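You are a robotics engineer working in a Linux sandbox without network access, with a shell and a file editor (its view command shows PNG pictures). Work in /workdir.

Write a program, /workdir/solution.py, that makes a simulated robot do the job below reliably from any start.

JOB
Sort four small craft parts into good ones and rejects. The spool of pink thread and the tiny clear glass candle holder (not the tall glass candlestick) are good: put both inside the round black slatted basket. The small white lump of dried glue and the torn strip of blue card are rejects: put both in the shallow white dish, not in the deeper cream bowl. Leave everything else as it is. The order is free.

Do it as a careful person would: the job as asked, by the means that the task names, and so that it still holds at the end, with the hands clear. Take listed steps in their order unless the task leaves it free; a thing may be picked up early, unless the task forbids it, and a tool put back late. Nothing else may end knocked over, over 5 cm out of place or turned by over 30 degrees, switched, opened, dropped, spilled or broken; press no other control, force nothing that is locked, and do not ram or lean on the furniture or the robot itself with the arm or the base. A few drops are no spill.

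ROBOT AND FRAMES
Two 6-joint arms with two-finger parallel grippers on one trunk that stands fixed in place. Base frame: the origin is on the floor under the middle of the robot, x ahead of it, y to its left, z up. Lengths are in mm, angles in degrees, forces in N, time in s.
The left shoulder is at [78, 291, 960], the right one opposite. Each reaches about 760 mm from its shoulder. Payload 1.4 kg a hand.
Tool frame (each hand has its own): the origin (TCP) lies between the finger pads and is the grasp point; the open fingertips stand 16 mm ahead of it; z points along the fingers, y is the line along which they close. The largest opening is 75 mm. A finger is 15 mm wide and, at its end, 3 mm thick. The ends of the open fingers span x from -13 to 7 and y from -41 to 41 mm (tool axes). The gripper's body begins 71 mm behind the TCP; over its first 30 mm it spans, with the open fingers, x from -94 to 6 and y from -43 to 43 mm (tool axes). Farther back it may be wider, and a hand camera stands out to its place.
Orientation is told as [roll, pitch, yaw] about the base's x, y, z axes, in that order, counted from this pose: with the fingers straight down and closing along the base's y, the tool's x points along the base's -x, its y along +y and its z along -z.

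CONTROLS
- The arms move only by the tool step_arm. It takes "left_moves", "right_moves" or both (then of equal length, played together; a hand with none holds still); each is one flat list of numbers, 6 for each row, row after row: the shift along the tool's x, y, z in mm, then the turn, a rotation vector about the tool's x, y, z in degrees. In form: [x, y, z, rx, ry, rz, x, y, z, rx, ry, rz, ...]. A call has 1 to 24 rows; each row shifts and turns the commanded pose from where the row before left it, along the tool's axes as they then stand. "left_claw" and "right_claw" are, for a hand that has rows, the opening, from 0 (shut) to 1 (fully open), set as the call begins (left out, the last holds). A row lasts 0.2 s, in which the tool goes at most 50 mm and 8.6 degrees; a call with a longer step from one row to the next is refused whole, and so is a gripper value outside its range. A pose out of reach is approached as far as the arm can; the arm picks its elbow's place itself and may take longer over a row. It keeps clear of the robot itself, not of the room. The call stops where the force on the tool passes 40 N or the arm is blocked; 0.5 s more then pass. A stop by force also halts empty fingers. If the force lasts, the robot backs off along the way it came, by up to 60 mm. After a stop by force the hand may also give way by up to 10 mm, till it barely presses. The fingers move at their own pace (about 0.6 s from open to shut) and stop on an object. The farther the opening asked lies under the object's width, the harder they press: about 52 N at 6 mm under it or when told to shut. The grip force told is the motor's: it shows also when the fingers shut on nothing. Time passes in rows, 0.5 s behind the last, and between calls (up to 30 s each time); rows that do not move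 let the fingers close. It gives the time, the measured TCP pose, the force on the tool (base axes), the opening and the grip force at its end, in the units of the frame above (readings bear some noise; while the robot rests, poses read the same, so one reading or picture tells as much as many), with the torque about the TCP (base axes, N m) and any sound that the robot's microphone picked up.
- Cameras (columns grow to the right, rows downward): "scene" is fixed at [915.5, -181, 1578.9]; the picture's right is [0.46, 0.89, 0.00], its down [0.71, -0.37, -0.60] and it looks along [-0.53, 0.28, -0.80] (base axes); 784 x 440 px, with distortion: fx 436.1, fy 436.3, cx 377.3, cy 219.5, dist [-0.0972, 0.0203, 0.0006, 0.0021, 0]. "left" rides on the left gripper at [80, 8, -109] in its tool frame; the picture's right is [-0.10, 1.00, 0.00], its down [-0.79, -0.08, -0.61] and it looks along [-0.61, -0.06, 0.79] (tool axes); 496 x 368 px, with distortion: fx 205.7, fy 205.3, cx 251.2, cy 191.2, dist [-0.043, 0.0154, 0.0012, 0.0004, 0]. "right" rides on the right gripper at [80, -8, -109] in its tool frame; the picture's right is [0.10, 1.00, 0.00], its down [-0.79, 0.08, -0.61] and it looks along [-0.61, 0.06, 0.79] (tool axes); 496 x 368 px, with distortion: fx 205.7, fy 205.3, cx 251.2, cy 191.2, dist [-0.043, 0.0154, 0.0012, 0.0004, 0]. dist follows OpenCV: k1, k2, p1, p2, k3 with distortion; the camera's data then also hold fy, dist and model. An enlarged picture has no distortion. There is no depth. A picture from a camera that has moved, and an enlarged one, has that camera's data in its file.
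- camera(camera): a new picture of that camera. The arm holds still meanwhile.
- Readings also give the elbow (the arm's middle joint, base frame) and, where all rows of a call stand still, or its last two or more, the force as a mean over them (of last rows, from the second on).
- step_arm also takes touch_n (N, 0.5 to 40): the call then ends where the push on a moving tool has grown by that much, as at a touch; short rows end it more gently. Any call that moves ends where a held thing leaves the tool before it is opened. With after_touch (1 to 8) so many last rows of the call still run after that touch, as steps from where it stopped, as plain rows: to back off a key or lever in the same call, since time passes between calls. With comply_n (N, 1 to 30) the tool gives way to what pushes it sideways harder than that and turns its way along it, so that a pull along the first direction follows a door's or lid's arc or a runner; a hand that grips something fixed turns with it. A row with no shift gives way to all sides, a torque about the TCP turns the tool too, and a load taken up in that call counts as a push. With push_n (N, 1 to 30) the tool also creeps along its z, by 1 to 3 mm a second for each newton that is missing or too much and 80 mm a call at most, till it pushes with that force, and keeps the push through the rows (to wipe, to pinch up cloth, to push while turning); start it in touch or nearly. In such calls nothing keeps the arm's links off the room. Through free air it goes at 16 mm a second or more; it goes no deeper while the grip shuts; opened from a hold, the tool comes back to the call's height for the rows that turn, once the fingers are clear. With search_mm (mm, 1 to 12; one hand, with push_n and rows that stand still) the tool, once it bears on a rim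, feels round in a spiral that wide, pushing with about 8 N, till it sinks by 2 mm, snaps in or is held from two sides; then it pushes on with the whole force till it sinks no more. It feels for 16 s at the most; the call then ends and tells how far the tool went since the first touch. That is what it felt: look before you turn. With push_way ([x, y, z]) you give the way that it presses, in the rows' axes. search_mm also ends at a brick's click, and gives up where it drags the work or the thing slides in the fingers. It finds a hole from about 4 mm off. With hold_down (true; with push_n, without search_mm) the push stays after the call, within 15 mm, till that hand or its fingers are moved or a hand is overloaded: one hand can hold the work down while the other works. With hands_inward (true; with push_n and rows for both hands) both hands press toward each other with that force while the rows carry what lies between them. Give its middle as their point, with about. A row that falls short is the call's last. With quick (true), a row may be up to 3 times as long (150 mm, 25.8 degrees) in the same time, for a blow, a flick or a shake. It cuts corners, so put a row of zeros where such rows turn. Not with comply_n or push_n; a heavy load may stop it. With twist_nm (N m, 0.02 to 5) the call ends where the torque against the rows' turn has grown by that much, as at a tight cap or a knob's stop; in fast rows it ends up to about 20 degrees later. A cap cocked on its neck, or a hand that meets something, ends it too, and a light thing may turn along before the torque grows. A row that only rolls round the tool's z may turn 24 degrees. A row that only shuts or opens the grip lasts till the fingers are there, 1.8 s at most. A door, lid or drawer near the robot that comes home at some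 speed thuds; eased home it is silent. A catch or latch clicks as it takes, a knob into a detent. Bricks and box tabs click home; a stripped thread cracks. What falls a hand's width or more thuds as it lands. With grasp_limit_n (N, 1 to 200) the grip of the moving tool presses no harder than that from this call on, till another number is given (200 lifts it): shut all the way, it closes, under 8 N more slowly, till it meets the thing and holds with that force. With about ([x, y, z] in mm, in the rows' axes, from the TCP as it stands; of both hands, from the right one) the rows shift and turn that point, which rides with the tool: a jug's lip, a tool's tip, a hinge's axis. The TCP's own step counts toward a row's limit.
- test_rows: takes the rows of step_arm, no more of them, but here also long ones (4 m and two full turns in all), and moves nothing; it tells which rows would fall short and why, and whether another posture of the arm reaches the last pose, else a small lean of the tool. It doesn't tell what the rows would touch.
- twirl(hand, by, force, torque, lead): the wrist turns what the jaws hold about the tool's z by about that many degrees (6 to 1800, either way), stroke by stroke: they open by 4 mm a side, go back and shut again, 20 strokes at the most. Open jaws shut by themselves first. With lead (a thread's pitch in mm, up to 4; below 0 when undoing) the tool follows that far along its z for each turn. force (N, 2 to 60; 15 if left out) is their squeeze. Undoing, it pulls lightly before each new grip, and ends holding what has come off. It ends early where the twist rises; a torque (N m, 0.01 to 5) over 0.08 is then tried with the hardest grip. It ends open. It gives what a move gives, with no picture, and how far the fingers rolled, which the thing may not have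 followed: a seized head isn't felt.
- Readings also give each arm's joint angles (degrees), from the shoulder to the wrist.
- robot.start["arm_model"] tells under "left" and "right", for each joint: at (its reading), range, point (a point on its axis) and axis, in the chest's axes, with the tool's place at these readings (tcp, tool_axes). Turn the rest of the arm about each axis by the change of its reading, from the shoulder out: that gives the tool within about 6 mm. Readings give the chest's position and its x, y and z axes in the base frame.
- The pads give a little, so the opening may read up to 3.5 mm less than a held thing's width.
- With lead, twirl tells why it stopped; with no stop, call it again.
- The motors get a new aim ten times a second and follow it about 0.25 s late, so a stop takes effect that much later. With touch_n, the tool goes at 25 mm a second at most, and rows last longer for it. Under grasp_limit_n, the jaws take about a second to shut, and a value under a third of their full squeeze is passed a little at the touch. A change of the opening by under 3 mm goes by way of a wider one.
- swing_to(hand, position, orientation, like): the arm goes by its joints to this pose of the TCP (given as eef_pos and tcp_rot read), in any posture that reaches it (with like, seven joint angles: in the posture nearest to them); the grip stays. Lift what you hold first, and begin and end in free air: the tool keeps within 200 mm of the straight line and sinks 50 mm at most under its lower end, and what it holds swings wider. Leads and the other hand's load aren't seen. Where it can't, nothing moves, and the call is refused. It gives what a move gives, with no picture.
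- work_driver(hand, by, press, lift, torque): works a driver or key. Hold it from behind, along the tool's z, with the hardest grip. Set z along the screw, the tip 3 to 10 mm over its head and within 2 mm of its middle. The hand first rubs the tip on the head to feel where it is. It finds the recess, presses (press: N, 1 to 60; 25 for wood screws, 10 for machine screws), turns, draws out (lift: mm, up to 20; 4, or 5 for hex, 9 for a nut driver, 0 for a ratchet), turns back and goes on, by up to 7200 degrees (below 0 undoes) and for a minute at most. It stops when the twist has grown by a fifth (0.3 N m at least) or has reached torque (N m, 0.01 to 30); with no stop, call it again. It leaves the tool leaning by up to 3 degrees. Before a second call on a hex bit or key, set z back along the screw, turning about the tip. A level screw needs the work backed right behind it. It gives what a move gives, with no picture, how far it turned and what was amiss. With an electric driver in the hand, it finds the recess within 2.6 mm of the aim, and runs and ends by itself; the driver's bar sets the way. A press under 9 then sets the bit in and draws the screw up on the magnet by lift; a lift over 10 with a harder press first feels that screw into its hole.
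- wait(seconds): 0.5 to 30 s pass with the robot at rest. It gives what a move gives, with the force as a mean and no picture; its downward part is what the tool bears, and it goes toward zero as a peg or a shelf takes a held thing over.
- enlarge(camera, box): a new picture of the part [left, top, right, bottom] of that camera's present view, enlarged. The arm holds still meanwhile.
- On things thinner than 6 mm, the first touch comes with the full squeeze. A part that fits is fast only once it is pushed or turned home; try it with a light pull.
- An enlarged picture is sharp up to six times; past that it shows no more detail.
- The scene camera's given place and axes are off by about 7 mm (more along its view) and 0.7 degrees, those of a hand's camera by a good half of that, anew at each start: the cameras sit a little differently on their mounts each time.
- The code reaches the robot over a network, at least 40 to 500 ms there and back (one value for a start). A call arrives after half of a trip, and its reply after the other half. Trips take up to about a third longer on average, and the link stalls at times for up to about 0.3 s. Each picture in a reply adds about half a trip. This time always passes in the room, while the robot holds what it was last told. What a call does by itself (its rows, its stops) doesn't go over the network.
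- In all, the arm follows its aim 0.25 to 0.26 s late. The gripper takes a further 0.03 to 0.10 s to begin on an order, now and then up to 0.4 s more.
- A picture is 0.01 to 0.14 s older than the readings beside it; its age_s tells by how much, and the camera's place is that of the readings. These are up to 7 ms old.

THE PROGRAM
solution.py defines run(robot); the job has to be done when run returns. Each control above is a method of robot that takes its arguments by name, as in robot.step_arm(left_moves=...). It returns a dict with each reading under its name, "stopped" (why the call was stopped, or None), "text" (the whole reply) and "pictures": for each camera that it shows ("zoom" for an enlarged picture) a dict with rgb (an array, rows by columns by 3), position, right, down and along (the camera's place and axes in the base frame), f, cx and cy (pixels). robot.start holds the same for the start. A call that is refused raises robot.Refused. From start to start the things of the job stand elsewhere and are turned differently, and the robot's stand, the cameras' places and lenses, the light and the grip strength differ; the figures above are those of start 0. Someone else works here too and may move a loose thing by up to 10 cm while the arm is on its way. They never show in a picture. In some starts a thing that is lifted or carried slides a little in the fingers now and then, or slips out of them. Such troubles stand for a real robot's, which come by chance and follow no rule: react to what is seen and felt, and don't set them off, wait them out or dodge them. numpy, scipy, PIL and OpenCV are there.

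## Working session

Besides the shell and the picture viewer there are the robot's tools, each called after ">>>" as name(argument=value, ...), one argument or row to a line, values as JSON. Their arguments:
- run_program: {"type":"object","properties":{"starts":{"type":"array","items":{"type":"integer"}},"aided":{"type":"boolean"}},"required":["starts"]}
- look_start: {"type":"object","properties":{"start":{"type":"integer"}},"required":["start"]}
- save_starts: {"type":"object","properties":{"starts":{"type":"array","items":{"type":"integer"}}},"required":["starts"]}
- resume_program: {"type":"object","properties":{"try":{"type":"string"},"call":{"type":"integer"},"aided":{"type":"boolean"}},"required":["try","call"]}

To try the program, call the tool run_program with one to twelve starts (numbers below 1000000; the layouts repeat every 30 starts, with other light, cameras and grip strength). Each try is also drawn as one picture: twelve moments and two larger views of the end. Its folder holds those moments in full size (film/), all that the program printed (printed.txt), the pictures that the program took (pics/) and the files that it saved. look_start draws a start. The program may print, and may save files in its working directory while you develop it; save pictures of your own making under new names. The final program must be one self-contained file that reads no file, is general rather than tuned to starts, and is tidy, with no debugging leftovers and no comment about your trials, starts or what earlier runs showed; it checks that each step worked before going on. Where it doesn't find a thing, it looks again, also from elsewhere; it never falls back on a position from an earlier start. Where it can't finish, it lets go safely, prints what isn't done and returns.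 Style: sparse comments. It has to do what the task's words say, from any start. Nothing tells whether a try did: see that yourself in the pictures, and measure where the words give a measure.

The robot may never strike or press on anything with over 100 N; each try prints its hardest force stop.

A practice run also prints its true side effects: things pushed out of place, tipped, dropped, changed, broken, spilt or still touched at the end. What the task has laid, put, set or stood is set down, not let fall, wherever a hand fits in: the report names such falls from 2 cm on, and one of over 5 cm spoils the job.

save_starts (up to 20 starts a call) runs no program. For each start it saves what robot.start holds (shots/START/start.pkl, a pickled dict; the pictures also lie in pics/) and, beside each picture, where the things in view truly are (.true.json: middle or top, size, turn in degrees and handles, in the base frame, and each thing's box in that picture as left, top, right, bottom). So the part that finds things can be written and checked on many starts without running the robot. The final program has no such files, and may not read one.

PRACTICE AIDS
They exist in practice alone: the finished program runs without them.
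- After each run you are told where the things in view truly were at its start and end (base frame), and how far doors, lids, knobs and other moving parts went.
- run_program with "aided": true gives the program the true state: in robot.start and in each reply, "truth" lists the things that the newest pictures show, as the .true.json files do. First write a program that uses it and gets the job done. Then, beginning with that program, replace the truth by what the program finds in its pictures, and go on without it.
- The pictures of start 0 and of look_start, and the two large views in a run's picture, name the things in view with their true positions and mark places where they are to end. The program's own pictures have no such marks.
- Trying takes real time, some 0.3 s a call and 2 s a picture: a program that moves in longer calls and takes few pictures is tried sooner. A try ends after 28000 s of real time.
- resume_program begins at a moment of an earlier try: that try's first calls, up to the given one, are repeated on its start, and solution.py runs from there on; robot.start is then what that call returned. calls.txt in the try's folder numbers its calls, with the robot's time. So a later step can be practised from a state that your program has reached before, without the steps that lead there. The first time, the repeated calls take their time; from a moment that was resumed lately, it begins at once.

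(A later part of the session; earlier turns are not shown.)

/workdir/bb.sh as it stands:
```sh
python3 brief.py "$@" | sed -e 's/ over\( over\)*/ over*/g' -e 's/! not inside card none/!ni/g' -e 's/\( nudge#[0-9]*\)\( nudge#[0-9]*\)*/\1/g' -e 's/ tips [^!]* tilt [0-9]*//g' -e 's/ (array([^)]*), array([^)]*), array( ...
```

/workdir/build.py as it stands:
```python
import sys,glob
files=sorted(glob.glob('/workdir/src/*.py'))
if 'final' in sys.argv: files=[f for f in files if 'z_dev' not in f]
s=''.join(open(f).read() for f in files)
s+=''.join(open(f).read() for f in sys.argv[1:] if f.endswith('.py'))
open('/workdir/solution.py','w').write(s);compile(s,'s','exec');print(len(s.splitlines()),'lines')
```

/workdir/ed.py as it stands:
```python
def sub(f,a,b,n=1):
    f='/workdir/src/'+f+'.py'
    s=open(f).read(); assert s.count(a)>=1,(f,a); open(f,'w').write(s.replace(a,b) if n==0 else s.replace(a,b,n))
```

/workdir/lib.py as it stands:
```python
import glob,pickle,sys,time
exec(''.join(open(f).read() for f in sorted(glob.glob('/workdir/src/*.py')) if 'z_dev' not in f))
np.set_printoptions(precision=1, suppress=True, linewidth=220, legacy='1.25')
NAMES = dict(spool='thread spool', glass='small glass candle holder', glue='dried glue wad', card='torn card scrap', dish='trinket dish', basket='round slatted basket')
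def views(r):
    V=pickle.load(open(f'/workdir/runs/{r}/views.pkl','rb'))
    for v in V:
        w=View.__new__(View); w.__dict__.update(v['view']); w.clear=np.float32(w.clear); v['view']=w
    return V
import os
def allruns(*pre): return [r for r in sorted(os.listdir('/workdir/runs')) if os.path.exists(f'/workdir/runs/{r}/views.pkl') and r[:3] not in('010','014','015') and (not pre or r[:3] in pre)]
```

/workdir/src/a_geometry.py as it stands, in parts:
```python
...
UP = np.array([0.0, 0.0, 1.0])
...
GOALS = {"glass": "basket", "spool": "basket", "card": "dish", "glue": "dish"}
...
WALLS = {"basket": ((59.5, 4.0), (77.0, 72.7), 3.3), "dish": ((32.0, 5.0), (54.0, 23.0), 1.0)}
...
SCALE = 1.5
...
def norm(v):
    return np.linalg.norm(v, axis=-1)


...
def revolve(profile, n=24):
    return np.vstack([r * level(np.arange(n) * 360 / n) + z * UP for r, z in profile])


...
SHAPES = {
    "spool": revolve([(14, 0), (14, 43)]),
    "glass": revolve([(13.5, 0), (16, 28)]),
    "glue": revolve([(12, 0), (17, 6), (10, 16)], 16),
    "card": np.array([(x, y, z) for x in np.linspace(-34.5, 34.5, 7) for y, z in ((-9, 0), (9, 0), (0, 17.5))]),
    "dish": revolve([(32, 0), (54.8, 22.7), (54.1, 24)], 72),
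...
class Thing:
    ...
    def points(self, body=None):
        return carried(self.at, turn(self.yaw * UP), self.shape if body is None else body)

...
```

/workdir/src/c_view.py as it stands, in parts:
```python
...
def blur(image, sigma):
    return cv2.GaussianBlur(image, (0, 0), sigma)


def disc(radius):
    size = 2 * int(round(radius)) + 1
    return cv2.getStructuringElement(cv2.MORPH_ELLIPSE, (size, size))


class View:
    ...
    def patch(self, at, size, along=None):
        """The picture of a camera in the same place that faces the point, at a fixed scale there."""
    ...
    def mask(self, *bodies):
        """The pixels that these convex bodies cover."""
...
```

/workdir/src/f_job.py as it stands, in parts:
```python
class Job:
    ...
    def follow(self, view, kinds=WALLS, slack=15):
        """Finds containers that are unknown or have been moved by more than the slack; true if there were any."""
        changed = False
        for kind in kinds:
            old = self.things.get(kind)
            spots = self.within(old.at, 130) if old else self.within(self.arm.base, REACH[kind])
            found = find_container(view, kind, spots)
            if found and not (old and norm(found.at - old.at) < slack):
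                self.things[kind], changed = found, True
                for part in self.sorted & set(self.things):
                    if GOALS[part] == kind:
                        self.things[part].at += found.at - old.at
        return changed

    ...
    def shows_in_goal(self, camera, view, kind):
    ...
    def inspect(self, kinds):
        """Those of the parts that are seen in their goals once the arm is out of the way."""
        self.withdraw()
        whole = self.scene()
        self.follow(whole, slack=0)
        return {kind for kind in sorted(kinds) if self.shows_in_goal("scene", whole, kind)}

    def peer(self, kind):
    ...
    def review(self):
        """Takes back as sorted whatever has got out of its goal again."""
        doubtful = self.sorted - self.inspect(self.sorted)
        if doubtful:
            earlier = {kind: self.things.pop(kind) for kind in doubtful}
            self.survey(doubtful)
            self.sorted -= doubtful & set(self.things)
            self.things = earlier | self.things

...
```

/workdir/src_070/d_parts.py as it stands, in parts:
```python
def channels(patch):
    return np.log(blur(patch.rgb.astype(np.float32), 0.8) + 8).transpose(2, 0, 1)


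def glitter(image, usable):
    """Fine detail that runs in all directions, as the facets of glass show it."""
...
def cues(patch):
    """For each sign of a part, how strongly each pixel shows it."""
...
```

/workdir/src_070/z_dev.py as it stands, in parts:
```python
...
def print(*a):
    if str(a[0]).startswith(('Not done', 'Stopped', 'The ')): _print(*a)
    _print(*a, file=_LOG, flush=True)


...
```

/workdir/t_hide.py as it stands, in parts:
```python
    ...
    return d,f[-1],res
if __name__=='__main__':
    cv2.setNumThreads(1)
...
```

View /workdir/o.png

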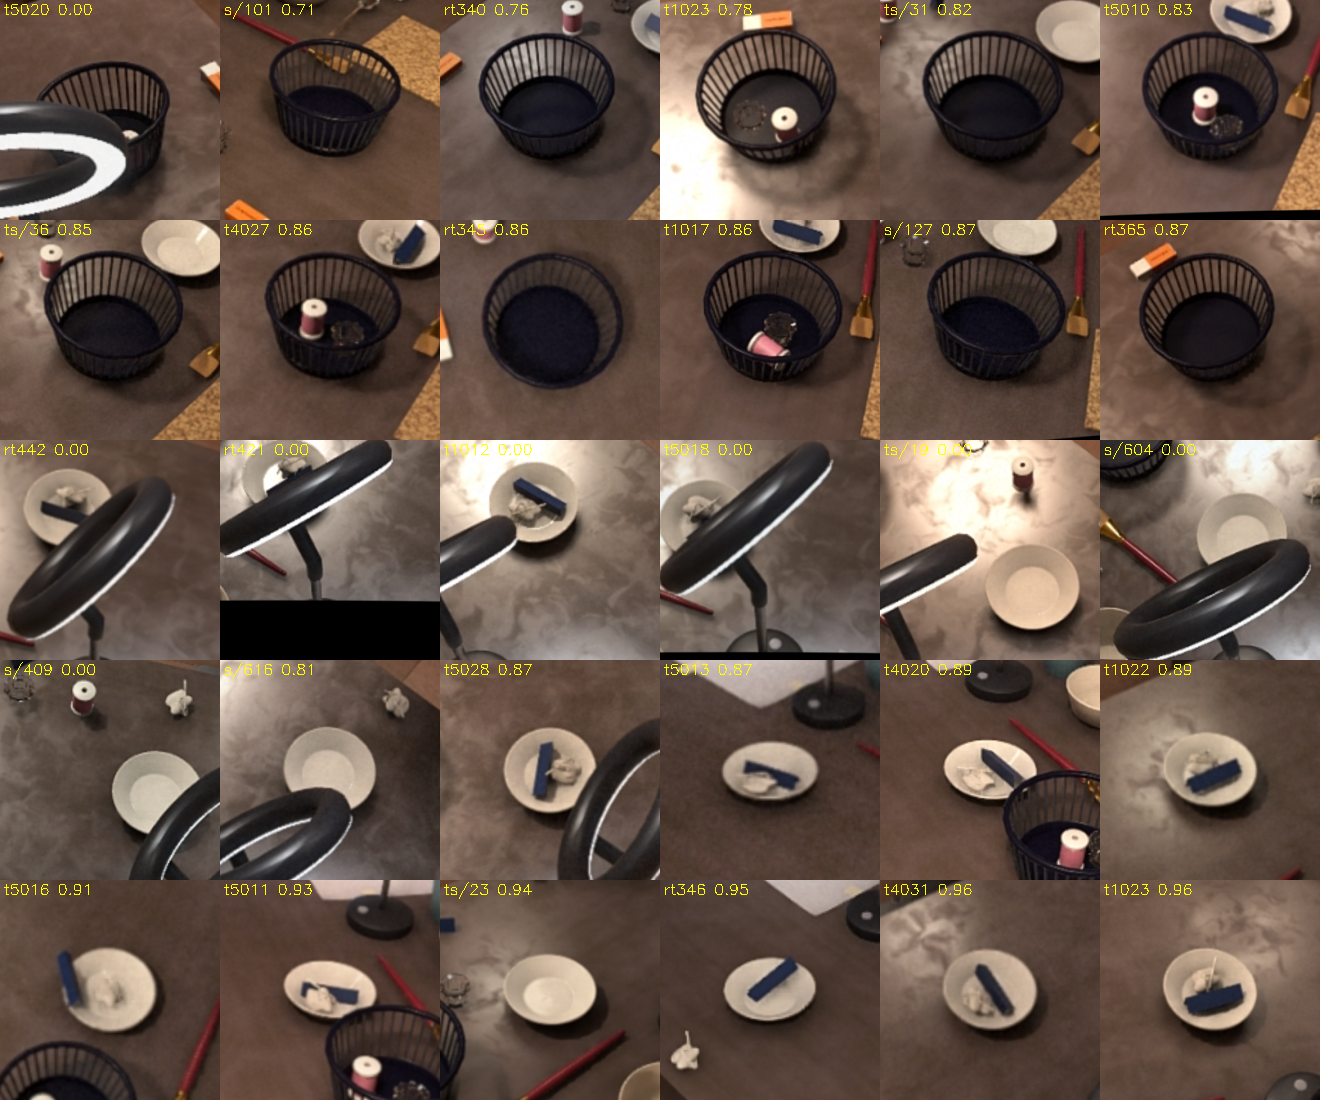

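```bash
cd /workdir && python3 - <<'E'
from ed import sub
sub('f_job','''        """Finds containers that are unknown or have been moved by more than the slack; true if there were any."""
        changed = False
''','''        """Finds containers that are unknown or have been moved by more than the slack, and gives their kinds."""
        changed = set()
''')
sub('f_job','''                self.things[kind], changed = found, True
''','''                self.things[kind] = found
                changed.add(kind)
''')
sub('f_job','''        self.follow(whole, slack=0)
        return {kind for kind in sorted(kinds) if self.shows_in_goal("scene", whole, kind)}
''','''        in_view = self.follow(whole, slack=0)
        return {kind for kind in sorted(kinds) if GOALS[kind] in in_view and self.shows_in_goal("scene", whole, kind)}
''')
sub('f_job','''        """Takes back as sorted whatever has got out of its goal again."""
        doubtful = self.sorted - self.inspect(self.sorted)
''','''        """Takes back as sorted whatever is found on the table after all."""
        doubtful = self.sorted - (self.inspect(self.sorted) & set(self.released))
''')
E
cat runs/071_start5020/dev.txt | grep -v steer | cut -c1-170 | sed -n '120,175p'; cat > t_x.py <<'E'
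from lib import *
ims=[]
for v in views('071_start5020'):
    if v['tag']=='inside' and v['args'][0] in('glue','card'):
        c=Thing('dish',v['things']['dish'][0]);p=v['view'].patch(c.at+15*UP,170)
        ims.append(p.rgb[...,::-1].copy());cv2.putText(ims[-1],'%d %s'%(v['call'],v['args'][0]),(3,14),0,0.5,(0,255,255),1)
while len(ims)%5: ims.append(0*ims[0])
cv2.imwrite('o.png',np.vstack([np.hstack(ims[i:i+5]) for i in range(0,len(ims),5)][:3]))
E
python3 t_x.py
```

```text
  spot glue 0.93 at [317.  54.] yaw 255 err [1.  2.1] eyaw 1 (close 0.93)
  plan tilt 18 yaw 7 roll 20 gap 64 r 437 skew 0
  look #194 ['dish'] twist [ 0.6 -1.3 -2.3] shift [-2.9  3.3  5.8] mounts 5
  spot glue 0.93 at [317.  55.] yaw 255 err [1.1 3. ] eyaw 1 (close 0.93)
  plan tilt 18 yaw 7 roll 20 gap 64 r 438 skew 0
  landed  #199 tips 4.1 cmd [ -0.4  -1.3 -15.1] F [-1.6 -3.3  5. ] gap 64.8 0.0 obj(tool) [ 7.1  1.9 14.2] z 756.0 tilt 19
  ! eased #202 tips 4.2 cmd [ -0.1  -3.1 -11.5] F [-1.7 -2.9  2.7] gap 47.8 0.2 obj(tool) [ 8.7  1.1 13.4] z 756.0 tilt 19
  landed  #203 tips 4.1 cmd [ -0.1  -3.1 -15.4] F [-1.9 -3.1  5.6] gap 47.8 0.9 obj(tool) [ 8.7  1.1 13.3] z 756.0 tilt 19
  shut    #204 tips 4.0 cmd [ -0.3  -3.2 -15.3] F [-1.1 -2.   5.4] gap 34.2 15.1 obj(tool) [ 8.1  2.5 13.4] z 756.0 tilt 19
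  margin 40
  picked  #206 tips 58.0 cmd [ 4.1  1.4 -4.2] F [-4.2 -3.8 -0.1] gap 34.2 15.1 obj(tool) [ 8.3  4.1 14.7] z 809.0 tilt 19
  fall 16 [ -7.8 -18.6  -5.8  14.6  13.8]
  look #208 ['basket', 'dish'] twist [ 1.8 -1.1 -2.4] shift [-6.   5.6  5. ] mounts 5
  fall 16 [ -9.8 -19.1  -4.8  14.8  13.5]
  STOP call 210 stopped in row 3 (right hand): the held thing left the tool; the commanded pose is now the measured one
  ! heldup (35, 15) #210 tips 62.5 cmd [0. 0. 0.] F [0.9 0.3 0.8] gap 20.7 0.1 obj(tool) [22.4 11.8 66.7] z 764.0 tilt 148
  ! notlowered #210 tips 62.5 cmd [0. 0. 0.] F [0.9 0.3 0.8] gap 20.7 0.1 obj(tool) [22.4 11.8 66.7] z 764.0 tilt 148
  ! putback #211 tips 94.9 cmd [0.9 0.2 8.2] F [-5.4 -4.3 -1.9] gap 0.0 0.1 obj(tool) [45.5 10.6 90.2] z 764.0 tilt 148
! not inside glue none
SURVEY ['glue']
OVER [518.8  21.1 750. ]
  look #227 ['basket', 'dish'] twist [ 1.1 -2.3 -3.6] shift [-6.7  9.7  5.7] mounts 6
OVER [ 601.  -155.2  750. ]
  look #229 ['basket', 'dish'] twist [ 0.4 -3.  -3.4] shift [-8.5  6.5  8.6] mounts 7
OVER [ 465.8 -191.4  750. ]
  look #231 ['basket', 'dish'] twist [ 0.4 -2.7 -3.4] shift [-8.3  8.7  8.2] mounts 8
OVER [395.5 -47.3 750. ]
  look #233 ['basket', 'dish'] twist [ 0.5 -2.6 -3.2] shift [-9.   9.6  8. ] mounts 8
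OVER [276.4  59.9 750. ]
  look #235 ['basket'] twist [ 1.4 -1.5 -3. ] shift [-11.5   9.8   6.8] mounts 9
OVER [381.3 158.6 750. ]
  look #237 ['basket', 'dish'] twist [ 1.1 -1.5 -2.7] shift [-8.8 12.8  3.6] mounts 10
OVER [657.7  44.9 750. ]
  look #239 ['basket', 'dish'] twist [ 1.1 -1.8 -2.2] shift [-7.1  6.5  8.6] mounts 11
OVER [ 744.8 -154.6  750. ]
  look #241 ['basket'] twist [ 1.8 -2.4 -2.4] shift [-6.2  3.   8.8] mounts 12
OVER [502. 153. 750.]
  look #243 ['basket', 'dish'] twist [ 0.9 -1.5 -2.4] shift [-5.3  7.9  3.6] mounts 13
! not inside glue none
! peer glue False
  inside card card 0.84 at [498. 160.] yaw 42 err [ 1.8 -5.2] eyaw -6
  inside glass glass 1.00 at [644. -42.] yaw 0 err [-28.2 -42.4]
  inside spool spool 0.23 at [649.  27.] yaw 0 err [49.6 20.9]
SURVEY ['glue']
OVER [518.8  21.1 750. ]
  look #259 ['basket', 'dish'] twist [ 1.  -2.4 -3.3] shift [-6.8  9.3  5.2] mounts 14
OVER [ 601.  -155.2  750. ]
  look #261 ['basket', 'dish'] twist [ 0.3 -3.  -3.3] shift [-7.3  6.6  8.6] mounts 15
OVER [ 465.8 -191.4  750. ]
  look #263 ['basket', 'dish'] twist [ 0.3 -2.7 -3.3] shift [-6.7  8.8  8.6] mounts 16
OVER [395.5 -47.3 750. ]
  look #265 ['basket', 'dish'] twist [ 0.5 -2.6 -3. ] shift [-7.6  9.6  8.1] mounts 17
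OVER [276.4  59.9 750. ]
  look #267 ['basket'] twist [ 1.7 -1.4 -2.9] shift [-11.2   9.7   7. ] mounts 18
OVER [381.3 158.6 750. ]
  look #269 ['basket', 'dish'] twist [ 1.1 -1.5 -2.5] shift [-9.1 12.   3.7] mounts 19
```

View /workdir/o.png

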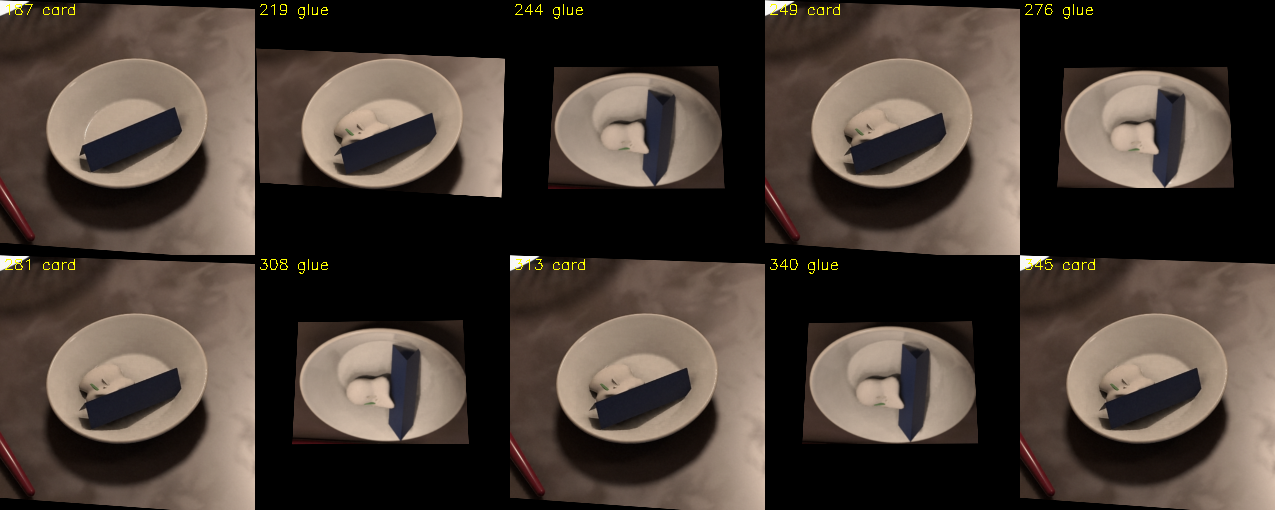

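```bash
cd /workdir && cat > t_ga.py <<'E'
from lib import *
import multiprocessing as mp
def area(view,container):
    (foot, floor), (rim, top), _ = WALLS[container.kind]
    patch = view.patch(container.at + 15 * UP, 170)
    inside = patch.mask(container.points(revolve([(rim - 7, top)]))) * np.uint8(patch.clear)
    if inside.sum()<3000: return None
    signs, (red, green, blue) = cues(patch), channels(patch)
    def beside(other):
        return 1 - cv2.dilate(cv2.morphologyEx(np.uint8(other), cv2.MORPH_OPEN, disc(2 * SCALE)), disc(4 * SCALE))
    shown = glitter(green, inside * beside(signs["blue"] > 0.5) > 0)
    out=[]
    for th in (0.5,0.35):
        s = cv2.morphologyEx(np.uint8(shown > th), cv2.MORPH_CLOSE, disc(3 * SCALE))
        window = disc((SHAPES['glue'][:, 0].max() + 3) * SCALE)
        out.append(cv2.minMaxLoc(blur(cv2.filter2D(s / SCALE ** 2, -1, window), SCALE))[1])
    return out,patch.rgb
def job(r):
    out=[]
    try: V=views(r)
    except Exception: return out
    for v in V:
        if v['tag']=='inside' and v['args'][0] in('glue','card') and 'dish' in v['things'] and NAMES['glue'] in v['truth'] and NAMES['dish'] in v['truth']:
            c=Thing('dish',v['things']['dish'][0]);a=area(v['view'],c)
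            t=v['truth'];g=norm(np.array(t[NAMES['glue']]['centre'])[:2]-t[NAMES['dish']]['centre'][:2])<45
            if a: out.append((r,v['call'],v['view'].position[2]>1200,g,*a))
    return out
if __name__=='__main__':
    cv2.setNumThreads(1)
    R=sum(mp.Pool(2).map(job,[r for r in allruns() if r[:3]>='028']),[])
    pickle.dump(R,open('ga.pkl','wb'))
    for sc in (True,False):
        for g in (True,False):
            A=np.array([x[4] for x in R if x[2]==sc and x[3]==g]);print('scene' if sc else 'hand','glue' if g else 'none',len(A));print(np.percentile(A,[0,1,3,10,25,50,75,90,97,99,100],axis=0).T.round())
E
time python3 t_ga.py
```

```text
scene glue 172
[[ 117.  240.  323.  459.  617.  771.  857.  939. 1034. 1081. 1089.]
 [ 139.  287.  398.  571.  693.  857.  945. 1029. 1121. 1137. 1149.]]
scene none 266
[[  0.   0.   0.   2.  20.  63. 103. 141. 254. 327. 445.]
 [  0.   4.   6.  14.  42. 103. 156. 203. 333. 395. 539.]]
hand glue 5
[[275. 275. 275. 277. 281. 292. 323. 624. 765. 805. 825.]
 [412. 412. 414. 419. 429. 442. 467. 729. 851. 886. 903.]]
hand none 27
[[  0.   0.   1.   3.  10.  62.  71.  77.  80.  84.  85.]
 [ 17.  17.  18.  45.  61.  87.  95. 103. 120. 153. 169.]]
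real	0m7.529s
user	0m10.198s
sys	0m3.028s
```

```bash
cd /workdir && python3 - <<'E'
from ed import sub
sub('d_parts','shown = glitter(green, inside','shown = 1.4 * glitter(green, inside')
sub('a_geometry','"glue": 350}','"glue": 370}')
sub('f_job','''        for _ in range(4):
            for kind in GOALS:
''','''        for _ in range(4):
            self.mistaken.clear()
            for kind in GOALS:
''')
E
python3 build.py
```

```text
1588 lines
```

>>> run_program(
  starts=[5020,5029,436,421,409,604],
  aided=true,
)

```text
start 5020: the program ran to its end; ended at 299 s after 174 calls; force stops 0; side effects: none; picture: runs/073_start5020/film.png
truly, at the start (base frame, mm): thread spool middle [485.0, 19.0, 771.0], turned -154.0 degrees; round slatted basket middle [638.0, -22.0, 788.0], turned 44.0 degrees; small glass candle holder middle [447.0, 91.0, 764.0], turned 147.0 degrees; dried glue wad middle [325.0, 48.0, 756.0], turned 144.0 degrees; trinket dish middle [511.0, 150.0, 762.0], turned -45.0 degrees; torn card scrap middle [501.0, -74.0, 759.0], turned 156.0 degrees; ring light middle [514.0, 321.0, 955.0], turned -45.0 degrees; ring light key middle [493.0, 309.0, 772.0], slid to -0.0 (shut 0.0, open 2.0); eraser middle [553.0, -161.0, 756.0], turned -45.0 degrees; wide glue brush middle [624.0, 175.0, 756.0], turned -41.0 degrees; brush water cup middle [596.0, 401.0, 793.0], turned -45.0 degrees
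truly, at the end (base frame, mm): thread spool middle [635.0, -27.0, 775.0], turned -164.0 degrees; round slatted basket middle [638.0, -22.0, 788.0], turned 44.0 degrees; small glass candle holder middle [674.0, -5.0, 768.0], turned 122.0 degrees; dried glue wad middle [499.0, 171.0, 767.0], turned 47.0 degrees; trinket dish middle [509.0, 152.0, 762.0], turned -43.0 degrees; torn card scrap middle [514.0, 149.0, 770.0], turned -132.0 degrees; shallow plastic tub middle [273.0, 668.0, 777.0], turned -28.0 degrees
truly, parts that move: ring light key slides from 0 (shut) to 2 (open) mm: -0 at the start, -0 to -0 on the way, -0 at the end

start 5029: the program ran to its end; ended at 296 s after 186 calls; force stops 0; side effects: none; picture: runs/073_start5029/film.png
truly, at the start (base frame, mm): thread spool middle [479.0, 33.0, 771.0], turned -93.0 degrees; round slatted basket middle [730.0, 2.0, 788.0], turned -45.0 degrees; small glass candle holder middle [540.0, -18.0, 764.0], turned -52.0 degrees; dried glue wad middle [371.0, 93.0, 756.0], turned -23.0 degrees; trinket dish middle [474.0, 185.0, 762.0], turned -138.0 degrees; torn card scrap middle [490.0, -66.0, 759.0], turned -178.0 degrees; ring light middle [585.0, 321.0, 955.0], turned -45.0 degrees; ring light key middle [563.0, 309.0, 772.0], slid to -0.0 (shut 0.0, open 2.0); eraser middle [624.0, -161.0, 756.0], turned -45.0 degrees
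truly, at the end (base frame, mm): thread spool middle [755.0, 1.0, 775.0], turned -96.0 degrees; round slatted basket middle [725.0, 1.0, 788.0], turned -44.0 degrees; small glass candle holder middle [717.0, 8.0, 768.0], turned -64.0 degrees; dried glue wad middle [462.0, 179.0, 766.0], turned -61.0 degrees; trinket dish middle [474.0, 185.0, 762.0], turned -138.0 degrees; torn card scrap middle [487.0, 181.0, 773.0], turned -128.0 degrees; glued vase middle [325.0, 648.0, 802.0], turned -45.0 degrees; glue dish middle [211.0, 755.0, 763.0], turned -26.0 degrees; shallow plastic tub middle [344.0, 668.0, 777.0], turned -28.0 degrees; flat glue brush middle [57.0, 845.0, 756.0], turned -53.0 degrees; silver glitter jar lid middle [203.0, 870.0, 866.0], turned -45.0 degrees; silver glitter jar middle [203.0, 870.0, 811.0], turned -45.0 degrees
truly, parts that move: ring light key slides from 0 (shut) to 2 (open) mm: -0 at the start, -0 to -0 on the way, -0 at the end

start 436: the program ran to its end; ended at 346 s after 200 calls; force stops 0; side effects: none; picture: runs/073_start436/film.png
truly, at the start (base frame, mm): thread spool middle [576.0, -105.0, 771.0], turned 118.0 degrees; round slatted basket middle [747.0, -146.0, 788.0], turned -171.0 degrees; small glass candle holder middle [606.0, 12.0, 764.0], turned 122.0 degrees; dried glue wad middle [330.0, 28.0, 756.0], turned -152.0 degrees; trinket dish middle [430.0, 115.0, 762.0], turned -134.0 degrees; torn card scrap middle [457.0, -128.0, 759.0], turned -40.0 degrees; ring light middle [549.0, 286.0, 955.0], turned -45.0 degrees; eraser middle [589.0, -196.0, 756.0], turned -45.0 degrees; ring light key middle [528.0, 274.0, 772.0], slid to -0.0 (shut 0.0, open 2.0)
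truly, at the end (base frame, mm): thread spool middle [736.0, -160.0, 775.0], turned 113.0 degrees; round slatted basket middle [744.0, -154.0, 788.0], turned -168.0 degrees; small glass candle holder middle [772.0, -156.0, 768.0], turned 95.0 degrees; dried glue wad middle [412.0, 117.0, 764.0], turned 152.0 degrees; trinket dish middle [430.0, 115.0, 762.0], turned -134.0 degrees; torn card scrap middle [437.0, 111.0, 771.0], turned 47.0 degrees; glued vase middle [290.0, 613.0, 802.0], turned -45.0 degrees; glue dish middle [176.0, 719.0, 763.0], turned -26.0 degrees; shallow plastic tub middle [309.0, 633.0, 777.0], turned -28.0 degrees; silver glitter jar lid middle [168.0, 834.0, 866.0], turned -45.0 degrees; flat glue brush middle [22.0, 810.0, 756.0], turned -53.0 degrees; silver glitter jar middle [168.0, 834.0, 811.0], turned -45.0 degrees; glue bottle lid middle [95.0, 894.0, 861.0], turned 105.0 degrees
truly, parts that move: ring light key slides from 0 (shut) to 2 (open) mm: -0 at the start, -0 to -0 on the way, -0 at the end

start 421: the program ran to its end; ended at 424 s after 237 calls; force stops 0; side effects: none; picture: runs/073_start421/film.png
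truly, at the start (base frame, mm): thread spool middle [526.0, -233.0, 771.0], turned 47.0 degrees; round slatted basket middle [695.0, -104.0, 788.0], turned -45.0 degrees; small glass candle holder middle [445.0, -55.0, 764.0], turned -125.0 degrees; dried glue wad middle [429.0, -118.0, 756.0], turned -54.0 degrees; trinket dish middle [567.0, 14.0, 762.0], turned 65.0 degrees; torn card scrap middle [478.0, -166.0, 759.0], turned -8.0 degrees; ring light middle [549.0, 215.0, 955.0], turned -45.0 degrees; glued vase middle [290.0, 542.0, 802.0], turned -45.0 degrees; ring light key middle [528.0, 203.0, 772.0], slid to -0.0 (shut 0.0, open 2.0); shallow plastic tub middle [309.0, 562.0, 777.0], turned -28.0 degrees; eraser middle [589.0, -267.0, 756.0], turned -45.0 degrees; brush water cup middle [631.0, 295.0, 793.0], turned -45.0 degrees; slim vase middle [693.0, 375.0, 835.0], turned -45.0 degrees
truly, at the end (base frame, mm): thread spool middle [677.0, -109.0, 775.0], turned 56.0 degrees; round slatted basket middle [695.0, -104.0, 788.0], turned -45.0 degrees; small glass candle holder middle [720.0, -88.0, 768.0], turned -144.0 degrees; dried glue wad middle [553.0, 5.0, 765.0], turned 102.0 degrees; trinket dish middle [567.0, 14.0, 762.0], turned 65.0 degrees; torn card scrap middle [571.0, 17.0, 769.0], turned 120.0 degrees; glued vase middle [290.0, 542.0, 802.0], turned -45.0 degrees; shallow plastic tub middle [309.0, 562.0, 777.0], turned -28.0 degrees
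truly, parts that move: ring light key slides from 0 (shut) to 2 (open) mm: -0 at the start, -0 to -0 on the way, -0 at the end

start 409: the program ran to its end; ended at 418 s after 251 calls; force stops 0; side effects: thread spool was let fall 4 cm into its place; picture: runs/073_start409/film.png
truly, at the start (base frame, mm): thread spool middle [479.0, 33.0, 771.0], turned -93.0 degrees; round slatted basket middle [730.0, 2.0, 788.0], turned -45.0 degrees; small glass candle holder middle [540.0, -18.0, 764.0], turned -52.0 degrees; dried glue wad middle [371.0, 93.0, 756.0], turned -23.0 degrees; trinket dish middle [474.0, 185.0, 762.0], turned -138.0 degrees; torn card scrap middle [490.0, -66.0, 759.0], turned -178.0 degrees; ring light middle [585.0, 321.0, 955.0], turned -45.0 degrees; ring light key middle [563.0, 309.0, 772.0], slid to -0.0 (shut 0.0, open 2.0); eraser middle [624.0, -161.0, 756.0], turned -45.0 degrees
truly, at the end (base frame, mm): thread spool middle [763.0, -11.0, 768.0], turned -22.0 degrees; round slatted basket middle [725.0, 1.0, 788.0], turned -48.0 degrees; small glass candle holder middle [719.0, 11.0, 768.0], turned -61.0 degrees; dried glue wad middle [484.0, 172.0, 764.0], turned 4.0 degrees; trinket dish middle [473.0, 186.0, 762.0], turned -138.0 degrees; torn card scrap middle [467.0, 202.0, 774.0], turned -129.0 degrees; shallow plastic tub middle [344.0, 668.0, 777.0], turned -28.0 degrees
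truly, parts that move: ring light key slides from 0 (shut) to 2 (open) mm: -0 at the start, -0 to -0 on the way, -0 at the end

start 604: the program ran to its end; ended at 413 s after 194 calls; force stops 0; side effects: none; picture: runs/073_start604/film.png
truly, at the start (base frame, mm): thread spool middle [371.0, -30.0, 771.0], turned 83.0 degrees; round slatted basket middle [624.0, -33.0, 788.0], turned -45.0 degrees; small glass candle holder middle [395.0, -80.0, 764.0], turned 160.0 degrees; dried glue wad middle [382.0, 52.0, 756.0], turned -34.0 degrees; trinket dish middle [475.0, 115.0, 762.0], turned -45.0 degrees; torn card scrap middle [503.0, -112.0, 759.0], turned 42.0 degrees; ring light middle [479.0, 286.0, 955.0], turned -45.0 degrees; eraser middle [518.0, -196.0, 756.0], turned -45.0 degrees; ring light key middle [457.0, 274.0, 772.0], slid to -0.0 (shut 0.0, open 2.0); wide glue brush middle [589.0, 139.0, 756.0], turned -41.0 degrees
truly, at the end (base frame, mm): thread spool middle [609.0, -37.0, 775.0], turned 54.0 degrees; round slatted basket middle [624.0, -33.0, 788.0], turned -45.0 degrees; small glass candle holder middle [649.0, -39.0, 768.0], turned 97.0 degrees; dried glue wad middle [486.0, 102.0, 766.0], turned -81.0 degrees; trinket dish middle [476.0, 115.0, 762.0], turned -45.0 degrees; torn card scrap middle [475.0, 116.0, 769.0], turned 40.0 degrees
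truly, parts that move: ring light key slides from 0 (shut) to 2 (open) mm: -0 at the start, -0 to -0 on the way, -0 at the end; tripod clamp jaw slides from -2 (shut) to 20 (open) mm: -0.3 at the start, -0.3 to -0.3 on the way, -0.3 at the end
```

```bash
cd /workdir && sh bb.sh 073; cat runs/073_*/printed.txt; grep -v steer runs/073_start409/dev.txt | cut -c1-170 | sed -n '/PICK spool/,/PICK card/p'
```

```text
073_start409 ! follow #20 hand ['basket 1.55 at [744.   6.] yaw 0 err [1.7 1.6]', 'dish 0.84 at [485. 186.] yaw 0 err [-1.7 -1.6]'] over* 
   GLASS s0.93(0,-1) s0.91(0,-3) g30.5 f33 f34 nudge#47 mv:glass(2,2,-24)#47 nudge#48 ! not inside glass none over* ! peer glass True 
   SPOOL s0.77(-1,-1) s0.79(-1,-1) mv:spool(60,40,0)#66 !failed#72 gap75.0 ! not inside spool none survey 
   SPOOL s0.86(0,-1) s0.75(0,-2) g26.9 f24 f21 mv:glass(4,2,-1)#110 mv:spool(61,4,-35)#111 mv:glass(3,5,0)#111 SHORT#111 mv:spool(-3,-5,0)#112 nudge#112 mv:glass(-2,-4,0)#112 
   CARD s0.81(-1,0) s0.77(-2,-1) ! fetch margin 23 (array([-1.8, 52. ,  0. ]), array([  4.6,  -1.9, -22.2])) ! sweep True mv:card(0,5,0)#140 mv:card(0,10,0)#142 mv:card(-1,4,0)#143 ! swept #146 s0.81(1,3) s0.76(-2,3) L-1.8 g17.2 f13 f14 STOP#166left !heldup#166 gap2.8 !notlowered !putback#167 gap0.0 survey over* ! share 0.02 ! peer card True 
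   GLUE s1.04(-1,2) s1.13(-3,2) L-0.1 g35.8 f3 f3 mv:wad(1,2,-5)#227 nudge#227 over* ! peer glue True ! not inside glass none survey
073_start421 ! follow #13 hand ['basket 1.56 at [688. -90.] yaw 0 err [2.1 1.9]', 'dish 0.93 at [556.  24.] yaw 0 err [-2.1 -1.9]'] over* 
   GLASS s0.86(0,-2) s0.81(-2,-3) g31.0 f1 f1 
   SPOOL s0.82(2,-3) s0.73(4,-6) g26.2 f0 f0 
   CARD s0.82(0,-1) s0.81(1,-2) L-1.2 !eased#92 gap23.4 L-1.2 g17.3 f9 f9 STOP#104left !heldup#104 gap15.4 !notlowered f6 f6 over* ! peer card True 
   GLUE s1.06(2,-4) s1.10(2,-3) L-2.8 g36.2 f12 STOP#145left !putback#146 gap0.0 survey over* 
   GLUE s1.01(0,-2) s1.06(0,-2) L0.5 STOP#174left !failed#178 gap74.9 survey over* 
   GLUE s0.95(0,-1) s0.77(-1,0) L-0.2 g35.2 f9 f9 mv:wad(4,3,-7)#215 over* ! peer glue True survey
073_start436 
   GLASS mv:glass(-14,-58,0)#10 mv:glass(-2,-7,0)#12 ! lost none (close 0.06) !failed#15 gap75.0 ! not inside glass none survey 
   GLASS s0.60(-2,5) s0.61(-3,5) mv:glass(-4,3,0)#36 g30.2 f23 f22 mv:basket(-1,-4,0)#51 mv:glass(2,-2,-7)#51 nudge#52 
   SPOOL s0.78(-1,1) s0.75(-1,2) g27.0 f15 f12 mv:spool(4,-1,-4)#84 nudge#84 
   CARD s0.88(0,3) s0.79(-1,5) ! fetch margin 15 (array([33.4, 39.8, -0. ]), array([  0. ,   0. , -56.6])) ! sweep True mv:card(4,5,0)#109 mv:card(5,6,0)#110 mv:card(4,5,0)#111 mv:card(4,5,0)#112 mv:card(4,5,0)#113 ! swept #116 s0.87(-1,6) s0.84(-2,7) L1.2 !eased#129 gap22.9 L1.2 g17.4 f9 f8 mv:card(-4,1,-4)#143 
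   GLUE s0.87(-2,-2) s0.85(-2,-2) L1.9 g36.3 f20 f20 mv:wad(-7,17,-22)#175 ! not inside glue none over* ! peer glue True ! not inside glue none survey
073_start604 ! follow #18 hand ['basket 1.49 at [630. -34.] yaw 0 err [-2.7 -2.5]', 'dish 0.49 at [486. 119.] yaw 0 err [2.7 2.5]'] over* 
   GLASS s0.78(-4,3) s0.83(-6,3) s0.81(-5,2) g30.2 f1 f1 mv:glass(3,1,-6)#48 
   SPOOL s0.90(-5,3) s0.81(-5,2) g26.3 f0 f0 
   CARD s0.84(-5,1) s0.79(-4,1) L3.1 g16.9 f9 f8 nudge#112 mv:card(-5,4,-4)#114 over* ! peer card True 
   GLUE ! lost none (close 0.07) !failed#130 gap74.8 survey over* 
   GLUE s1.00(0,4) s1.07(0,4) L2.5 !eased#157 gap48.0 L2.3 g36.0 f20 f20 mv:wad(19,6,-20)#170 mv:card(-4,4,0)#170 over* ! peer glue True survey
073_start5020 ! follow #14 hand ['basket 1.34 at [639.  -9.] yaw 0 err [7.4 9.8]', 'dish 0.97 at [505. 153.] yaw 0 err [0. 0.]'] over* 
   GLASS s0.67(-1,-4) mv:glass(-35,50,0)#21 s0.75(-6,-9) s0.91(-7,-9) s0.91(-7,-9) g30.4 f3 f3 mv:glass(3,2,-3)#48 over* ! peer glass True 
   SPOOL s0.75(0,-3) s0.78(0,-4) g26.2 f1 f0 
   CARD s0.89(0,-2) s0.84(0,0) L2.2 mv:card(2,4,1)#103 g16.2 f11 f12 mv:card(1,1,-5)#118 
   GLUE s0.93(2,-2) s0.95(2,-1) L2.7 !eased#140 gap48.6 L2.8 g34.0 f8 f7 nudge#154 mv:card(-3,1,3)#154 nudge#155 mv:wad(9,0,-9)#157 nudge#157 survey
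073_start5029 
   GLASS s0.95(-3,0) s0.95(-4,0) g30.6 f34 f33 nudge#34 mv:glass(8,4,-24)#34 nudge#35 
   SPOOL s0.80(-2,0) s0.74(-2,0) g26.9 f21 f19 mv:spool(10,2,-11)#67 nudge#67 
   CARD s0.74(-5,0) s0.66(-8,0) ! fetch margin 19 (array([-1.8, 52. ,  0. ]), array([  4.6,  -1.9, -22.4])) ! sweep True ! swept #102 s0.75(0,3) s0.66(-8,2) L-9.2 L-9.9 g17.3 f13 f12 
   GLUE s1.03(2,2) s1.14(3,2) L-1.0 g36.5 f19 f19 mv:wad(-3,13,-16)#172 mv:card(2,-5,0)#172
PICK spool 96.7 spool 0.85 at [496.  33.] yaw 0 err [ 4.2 -3.3]
  plan tilt 45 yaw 0 roll 0 gap 54 r 548 skew 37
  look #60 ['basket', 'dish'] twist [-2.   2.9 -0.8] shift [  1.2 -12.1 -13.8] mounts 4
  spot spool 0.77 at [490.  35.] yaw 0 err [-1.4 -1.5] (close 0.77)
  plan tilt 45 yaw 0 roll 0 gap 54 r 545 skew 37
  look #64 ['basket', 'dish'] twist [-2.1  2.8 -0.8] shift [  1.7 -12.3 -13.5] mounts 4
  spot spool 0.79 at [490.  35.] yaw 0 err [-1.3 -1.6] (close 0.79)
  plan tilt 45 yaw 0 roll 0 gap 54 r 545 skew 37
  MOVED thread spool [479.0, 33.0, 771.0] [539.0, 73.0, 771.0] call 66
  shut    #69 tips 25.1 cmd [-1.9  0.1 -5.5] F [-2.  -2.1  0.9] gap 0.0 0.0 obj(tool) [-41.3  -6.8  70.5] z 771.0 tilt 0
  ! failed #72 tips 75.3 cmd [2.4 2.7 9.6] F [ 1.4  0.5 -2.2] gap 75.0 0.1 obj(tool) [-10.2  -5.9 108.4] z 771.0 tilt 0
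! not inside spool none
SURVEY ['spool']
  sight spool 0.84 at [554.  74.] yaw 0 err [ 2.8 -2.9]
  sight spool 0.84 at [554.  74.] yaw 0 err [ 2.8 -2.9]
  sight spool 0.83 at [554.  74.] yaw 0 err [ 2.8 -2.9]
  sight spool 0.83 at [554.  74.] yaw 0 err [ 2.8 -2.9]
PICK spool 129.6 spool 0.84 at [554.  74.] yaw 0 err [ 2.8 -2.9]
  plan tilt 42 yaw -16 roll -16 gap 54 r 619 skew 17
  look #87 ['basket', 'dish'] twist [-2.   2.9 -0.2] shift [  0.8 -12.5 -12.7] mounts 5
  spot spool 0.86 at [551.  75.] yaw 0 err [-0.5 -1.5] (close 0.86)
  plan tilt 42 yaw -16 roll -16 gap 54 r 617 skew 17
  look #91 ['basket', 'dish'] twist [-1.9  2.8  0.1] shift [  1.1 -15.  -13.2] mounts 5
  spot spool 0.75 at [551.  74.] yaw 0 err [-0.1 -2.3] (close 0.75)
  plan tilt 42 yaw -16 roll -16 gap 54 r 617 skew 17
  shut    #95 tips 26.8 cmd [-1.   0.1 -6.3] F [-0.9 -2.1  1.6] gap 26.9 16.1 obj(tool) [13.   1.6 18.1] z 771.0 tilt 0
  margin 157
  picked  #97 tips 66.8 cmd [-0.4  2.   9.7] F [ 4.7  3.6 -1.4] gap 26.9 16.0 obj(tool) [13.8  1.4 17.7] z 811.0 tilt 1
  fall 24 [-33.   -5.2   3.8   6.1  22.7]
  look #99 ['basket'] twist [-1.   3.8  1. ] shift [  1.1  -6.8 -16.3] mounts 5
  fall 21 [-31.   -4.2   3.8   5.3  20.3]
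  lowered #109 tips 60.7 cmd [ -7.9  -3.2 -16.6] F [-8.9 -4.4  1.4] gap 26.9 15.8 obj(tool) [19.7 -0.9 12. ] z 803.0 tilt 4
  MOVED small glass candle holder [714.0, 8.0, 769.0] [718.0, 10.0, 768.0] call 110
  settled #110 tips 59.3 cmd [0. 0. 0.] F [-8.6 -4.5  4. ] gap 26.9 16.0 obj(tool) [17.2  0.1 12.7] z 803.0 tilt 6
  MOVED thread spool [705.0, -10.0, 803.0] [766.0, -6.0, 768.0] call 111
  MOVED small glass candle holder [718.0, 10.0, 768.0] [721.0, 15.0, 768.0] call 111
  SHORT call 111 ow 1 (row 1: the arm is stretched; short by 0.0 mm and 5.0 degrees) [24.7, 74.9, 0.0, 34.2, 11.4, 88.9, -2.6]
  MOVED thread spool [766.0, -6.0, 768.0] [763.0, -11.0, 768.0] call 112
  NUDGE round slatted basket [-2. -3.  0.] yaw -1.0 tilt 0 call 112
  MOVED small glass candle holder [721.0, 15.0, 768.0] [719.0, 11.0, 768.0] call 112
  inside spool spool 0.74 at [777.  -6.] yaw 70 lying err [1.7 0.9]
PICK card 191.3 card 0.86 at [507. -63.] yaw 4 err [ 4.6 -0.6] eyaw 2
```

```bash
cd /workdir && grep -h "inside glass glass\|inside spool spool" runs/07[0-3]_*/dev.txt runs/06*/dev.txt | grep err | cut -c1-90 | head -50; grep -v steer runs/073_start409/dev.txt | cut -c1-170 | sed -n '/PICK glass/,/PICK spool/p' | head -30
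```

```text
  inside glass glass 1.00 at [632. -32.] yaw 0 err [-25.4 -28.3]
  inside spool spool 0.23 at [642.  27.] yaw 0 err [43.9 20.8]
  inside glass glass 1.00 at [644. -42.] yaw 0 err [-28.2 -42.4]
  inside spool spool 0.23 at [649.  27.] yaw 0 err [49.6 20.9]
  inside glass glass 1.00 at [644. -39.] yaw 0 err [-29.  -40.3]
  inside spool spool 0.23 at [646.  26.] yaw 0 err [46.2 20.4]
  inside glass glass 1.00 at [644. -41.] yaw 0 err [-29.6 -42.2]
  inside spool spool 0.23 at [648.  26.] yaw 0 err [47.9 20. ]
  inside glass glass 1.00 at [644. -38.] yaw 0 err [-29.9 -40. ]
  inside spool spool 0.23 at [644.  27.] yaw 0 err [43.3 20.2]
  inside spool spool 0.89 at [725.  13.] yaw 0 err [-1.5  0.4]
  inside spool spool 0.89 at [725.  13.] yaw 0 err [-1.4  0.6]
  inside spool spool 0.89 at [725.  13.] yaw 0 err [-1.4  0.6]
  inside spool spool 0.89 at [725.  13.] yaw 0 err [-1.4  0.6]
  inside spool spool 0.89 at [725.  13.] yaw 0 err [-1.4  0.6]
  inside glass glass 1.00 at [746.  21.] yaw 0 err [22.8 10.1]
  inside spool spool 0.74 at [777.  -6.] yaw 70 lying err [1.7 0.9]
  inside spool spool 0.74 at [777.  -6.] yaw 70 lying err [0.4 1.4]
  inside glass glass 1.00 at [715. -79.] yaw 0 err [ 4.6 -3.2]
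  inside spool spool 0.88 at [669. -95.] yaw 0 err [1.3 1.6]
  inside glass glass 1.00 at [715. -79.] yaw 0 err [ 3.6 -3.2]
  inside spool spool 0.88 at [669. -95.] yaw 0 err [0.6 2.1]
  inside glass glass 1.00 at [ 762. -155.] yaw 0 err [2.4 9.3]
  inside spool spool 0.87 at [ 725. -169.] yaw 0 err [1.9 1.2]
  inside glass glass 1.00 at [ 761. -158.] yaw 0 err [2.  8.2]
  inside spool spool 0.87 at [ 725. -169.] yaw 0 err [1.9 1.2]
  inside glass glass 1.00 at [671.   3.] yaw 0 err [-0.6  1.3]
  inside spool spool 0.23 at [640.  26.] yaw 0 err [12.5 47.4]
  inside glass glass 1.00 at [726.  14.] yaw 0 err [-4.2  1.9]
  inside spool spool 0.81 at [765.   2.] yaw 0 err [-2.4  0.2]
  inside glass glass 1.00 at [721.  12.] yaw 0 err [-8.2  2.8]
  inside spool spool 0.81 at [765.   2.] yaw 0 err [-2.5  0.2]
  inside glass glass 1.00 at [657. -45.] yaw 0 err [-0.5 -8. ]
  inside spool spool 0.86 at [615. -39.] yaw 0 err [-2.6 -3.2]
  inside glass glass 1.00 at [657. -45.] yaw 0 err [ 0.4 -6.9]
  inside spool spool 0.86 at [615. -39.] yaw 0 err [-1.8 -2.2]
  inside spool spool 0.77 at [608. -57.] yaw 0 err [-0.3  0.3]
  inside glass glass 1.00 at [630. -17.] yaw 0 err [-3.5  2. ]
PICK glass 38.5 glass 0.81 at [556. -18.] yaw 0 err [ 3.4 -2.9]
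  plan tilt 45 yaw 0 roll 0 gap 56 r 570 skew 29
  look #24 ['basket', 'dish'] twist [-1.6  3.5  0.2] shift [ -0.4 -12.  -11.8] mounts 2
  spot glass 0.93 at [553. -17.] yaw 0 err [ 0.6 -1.7] (close 0.93)
  plan tilt 45 yaw 0 roll 0 gap 56 r 568 skew 29
  look #28 ['basket', 'dish'] twist [-1.1  3.1  0.1] shift [  1.1 -15.3 -12.4] mounts 2
  spot glass 0.91 at [552. -18.] yaw 0 err [ 0.1 -3.3] (close 0.91)
  plan tilt 45 yaw 0 roll 0 gap 56 r 567 skew 29
  shut    #32 tips 16.0 cmd [-1.8 -0.2 -5.9] F [-0.3 -1.1  1.8] gap 30.5 15.6 obj(tool) [ 8.7  4.  17.2] z 764.0 tilt 0
  margin 91
  picked  #34 tips 58.1 cmd [0.4 1.1 7.8] F [ 3.3  1.6 -2.2] gap 30.5 15.3 obj(tool) [10.1  4.1 17.3] z 805.0 tilt 1
  fall 33 [-19.7  11.7  -3.8  11.   31.7]
  look #36 ['basket'] twist [-0.7  3.3  0.8] shift [  1.9  -7.3 -17.4] mounts 2
  fall 34 [-18.1  13.3  -3.7  10.4  32.1]
  lowered #45 tips 58.0 cmd [ 2.6  0.6 -6.1] F [-13.7  -6.9   1.3] gap 30.5 16.0 obj(tool) [12.6  0.3 11.6] z 806.0 tilt 12
  settled #46 tips 43.4 cmd [-1.3 -0.6 -9.4] F [-11.3  -4.3   1.4] gap 30.5 15.8 obj(tool) [12.6  0.4 10.4] z 792.0 tilt 12
  NUDGE round slatted basket [-2.  2.  0.] yaw -2.0 tilt 0 call 47
  MOVED small glass candle holder [709.0, 5.0, 792.0] [711.0, 7.0, 768.0] call 47
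  NUDGE round slatted basket [-1.  0.  0.] yaw 0.0 tilt 0 call 48
! not inside glass none
OVER [741.9   7.9 750. ]
  look #57 ['basket'] twist [-0.8  2.6  0.3] shift [  0.4 -10.4 -14.1] mounts 3
  inside glass glass 1.00 at [746.  21.] yaw 0 err [22.8 10.1]
! peer glass True
PICK spool 96.7 spool 0.85 at [496.  33.] yaw 0 err [ 4.2 -3.3]
```

```bash
cd /workdir && python3 build.py final && awk 'length>120' solution.py | wc -l && cp solution.py solution_074.bak && cp -r src src_074
```

```text
1442 lines
0
```

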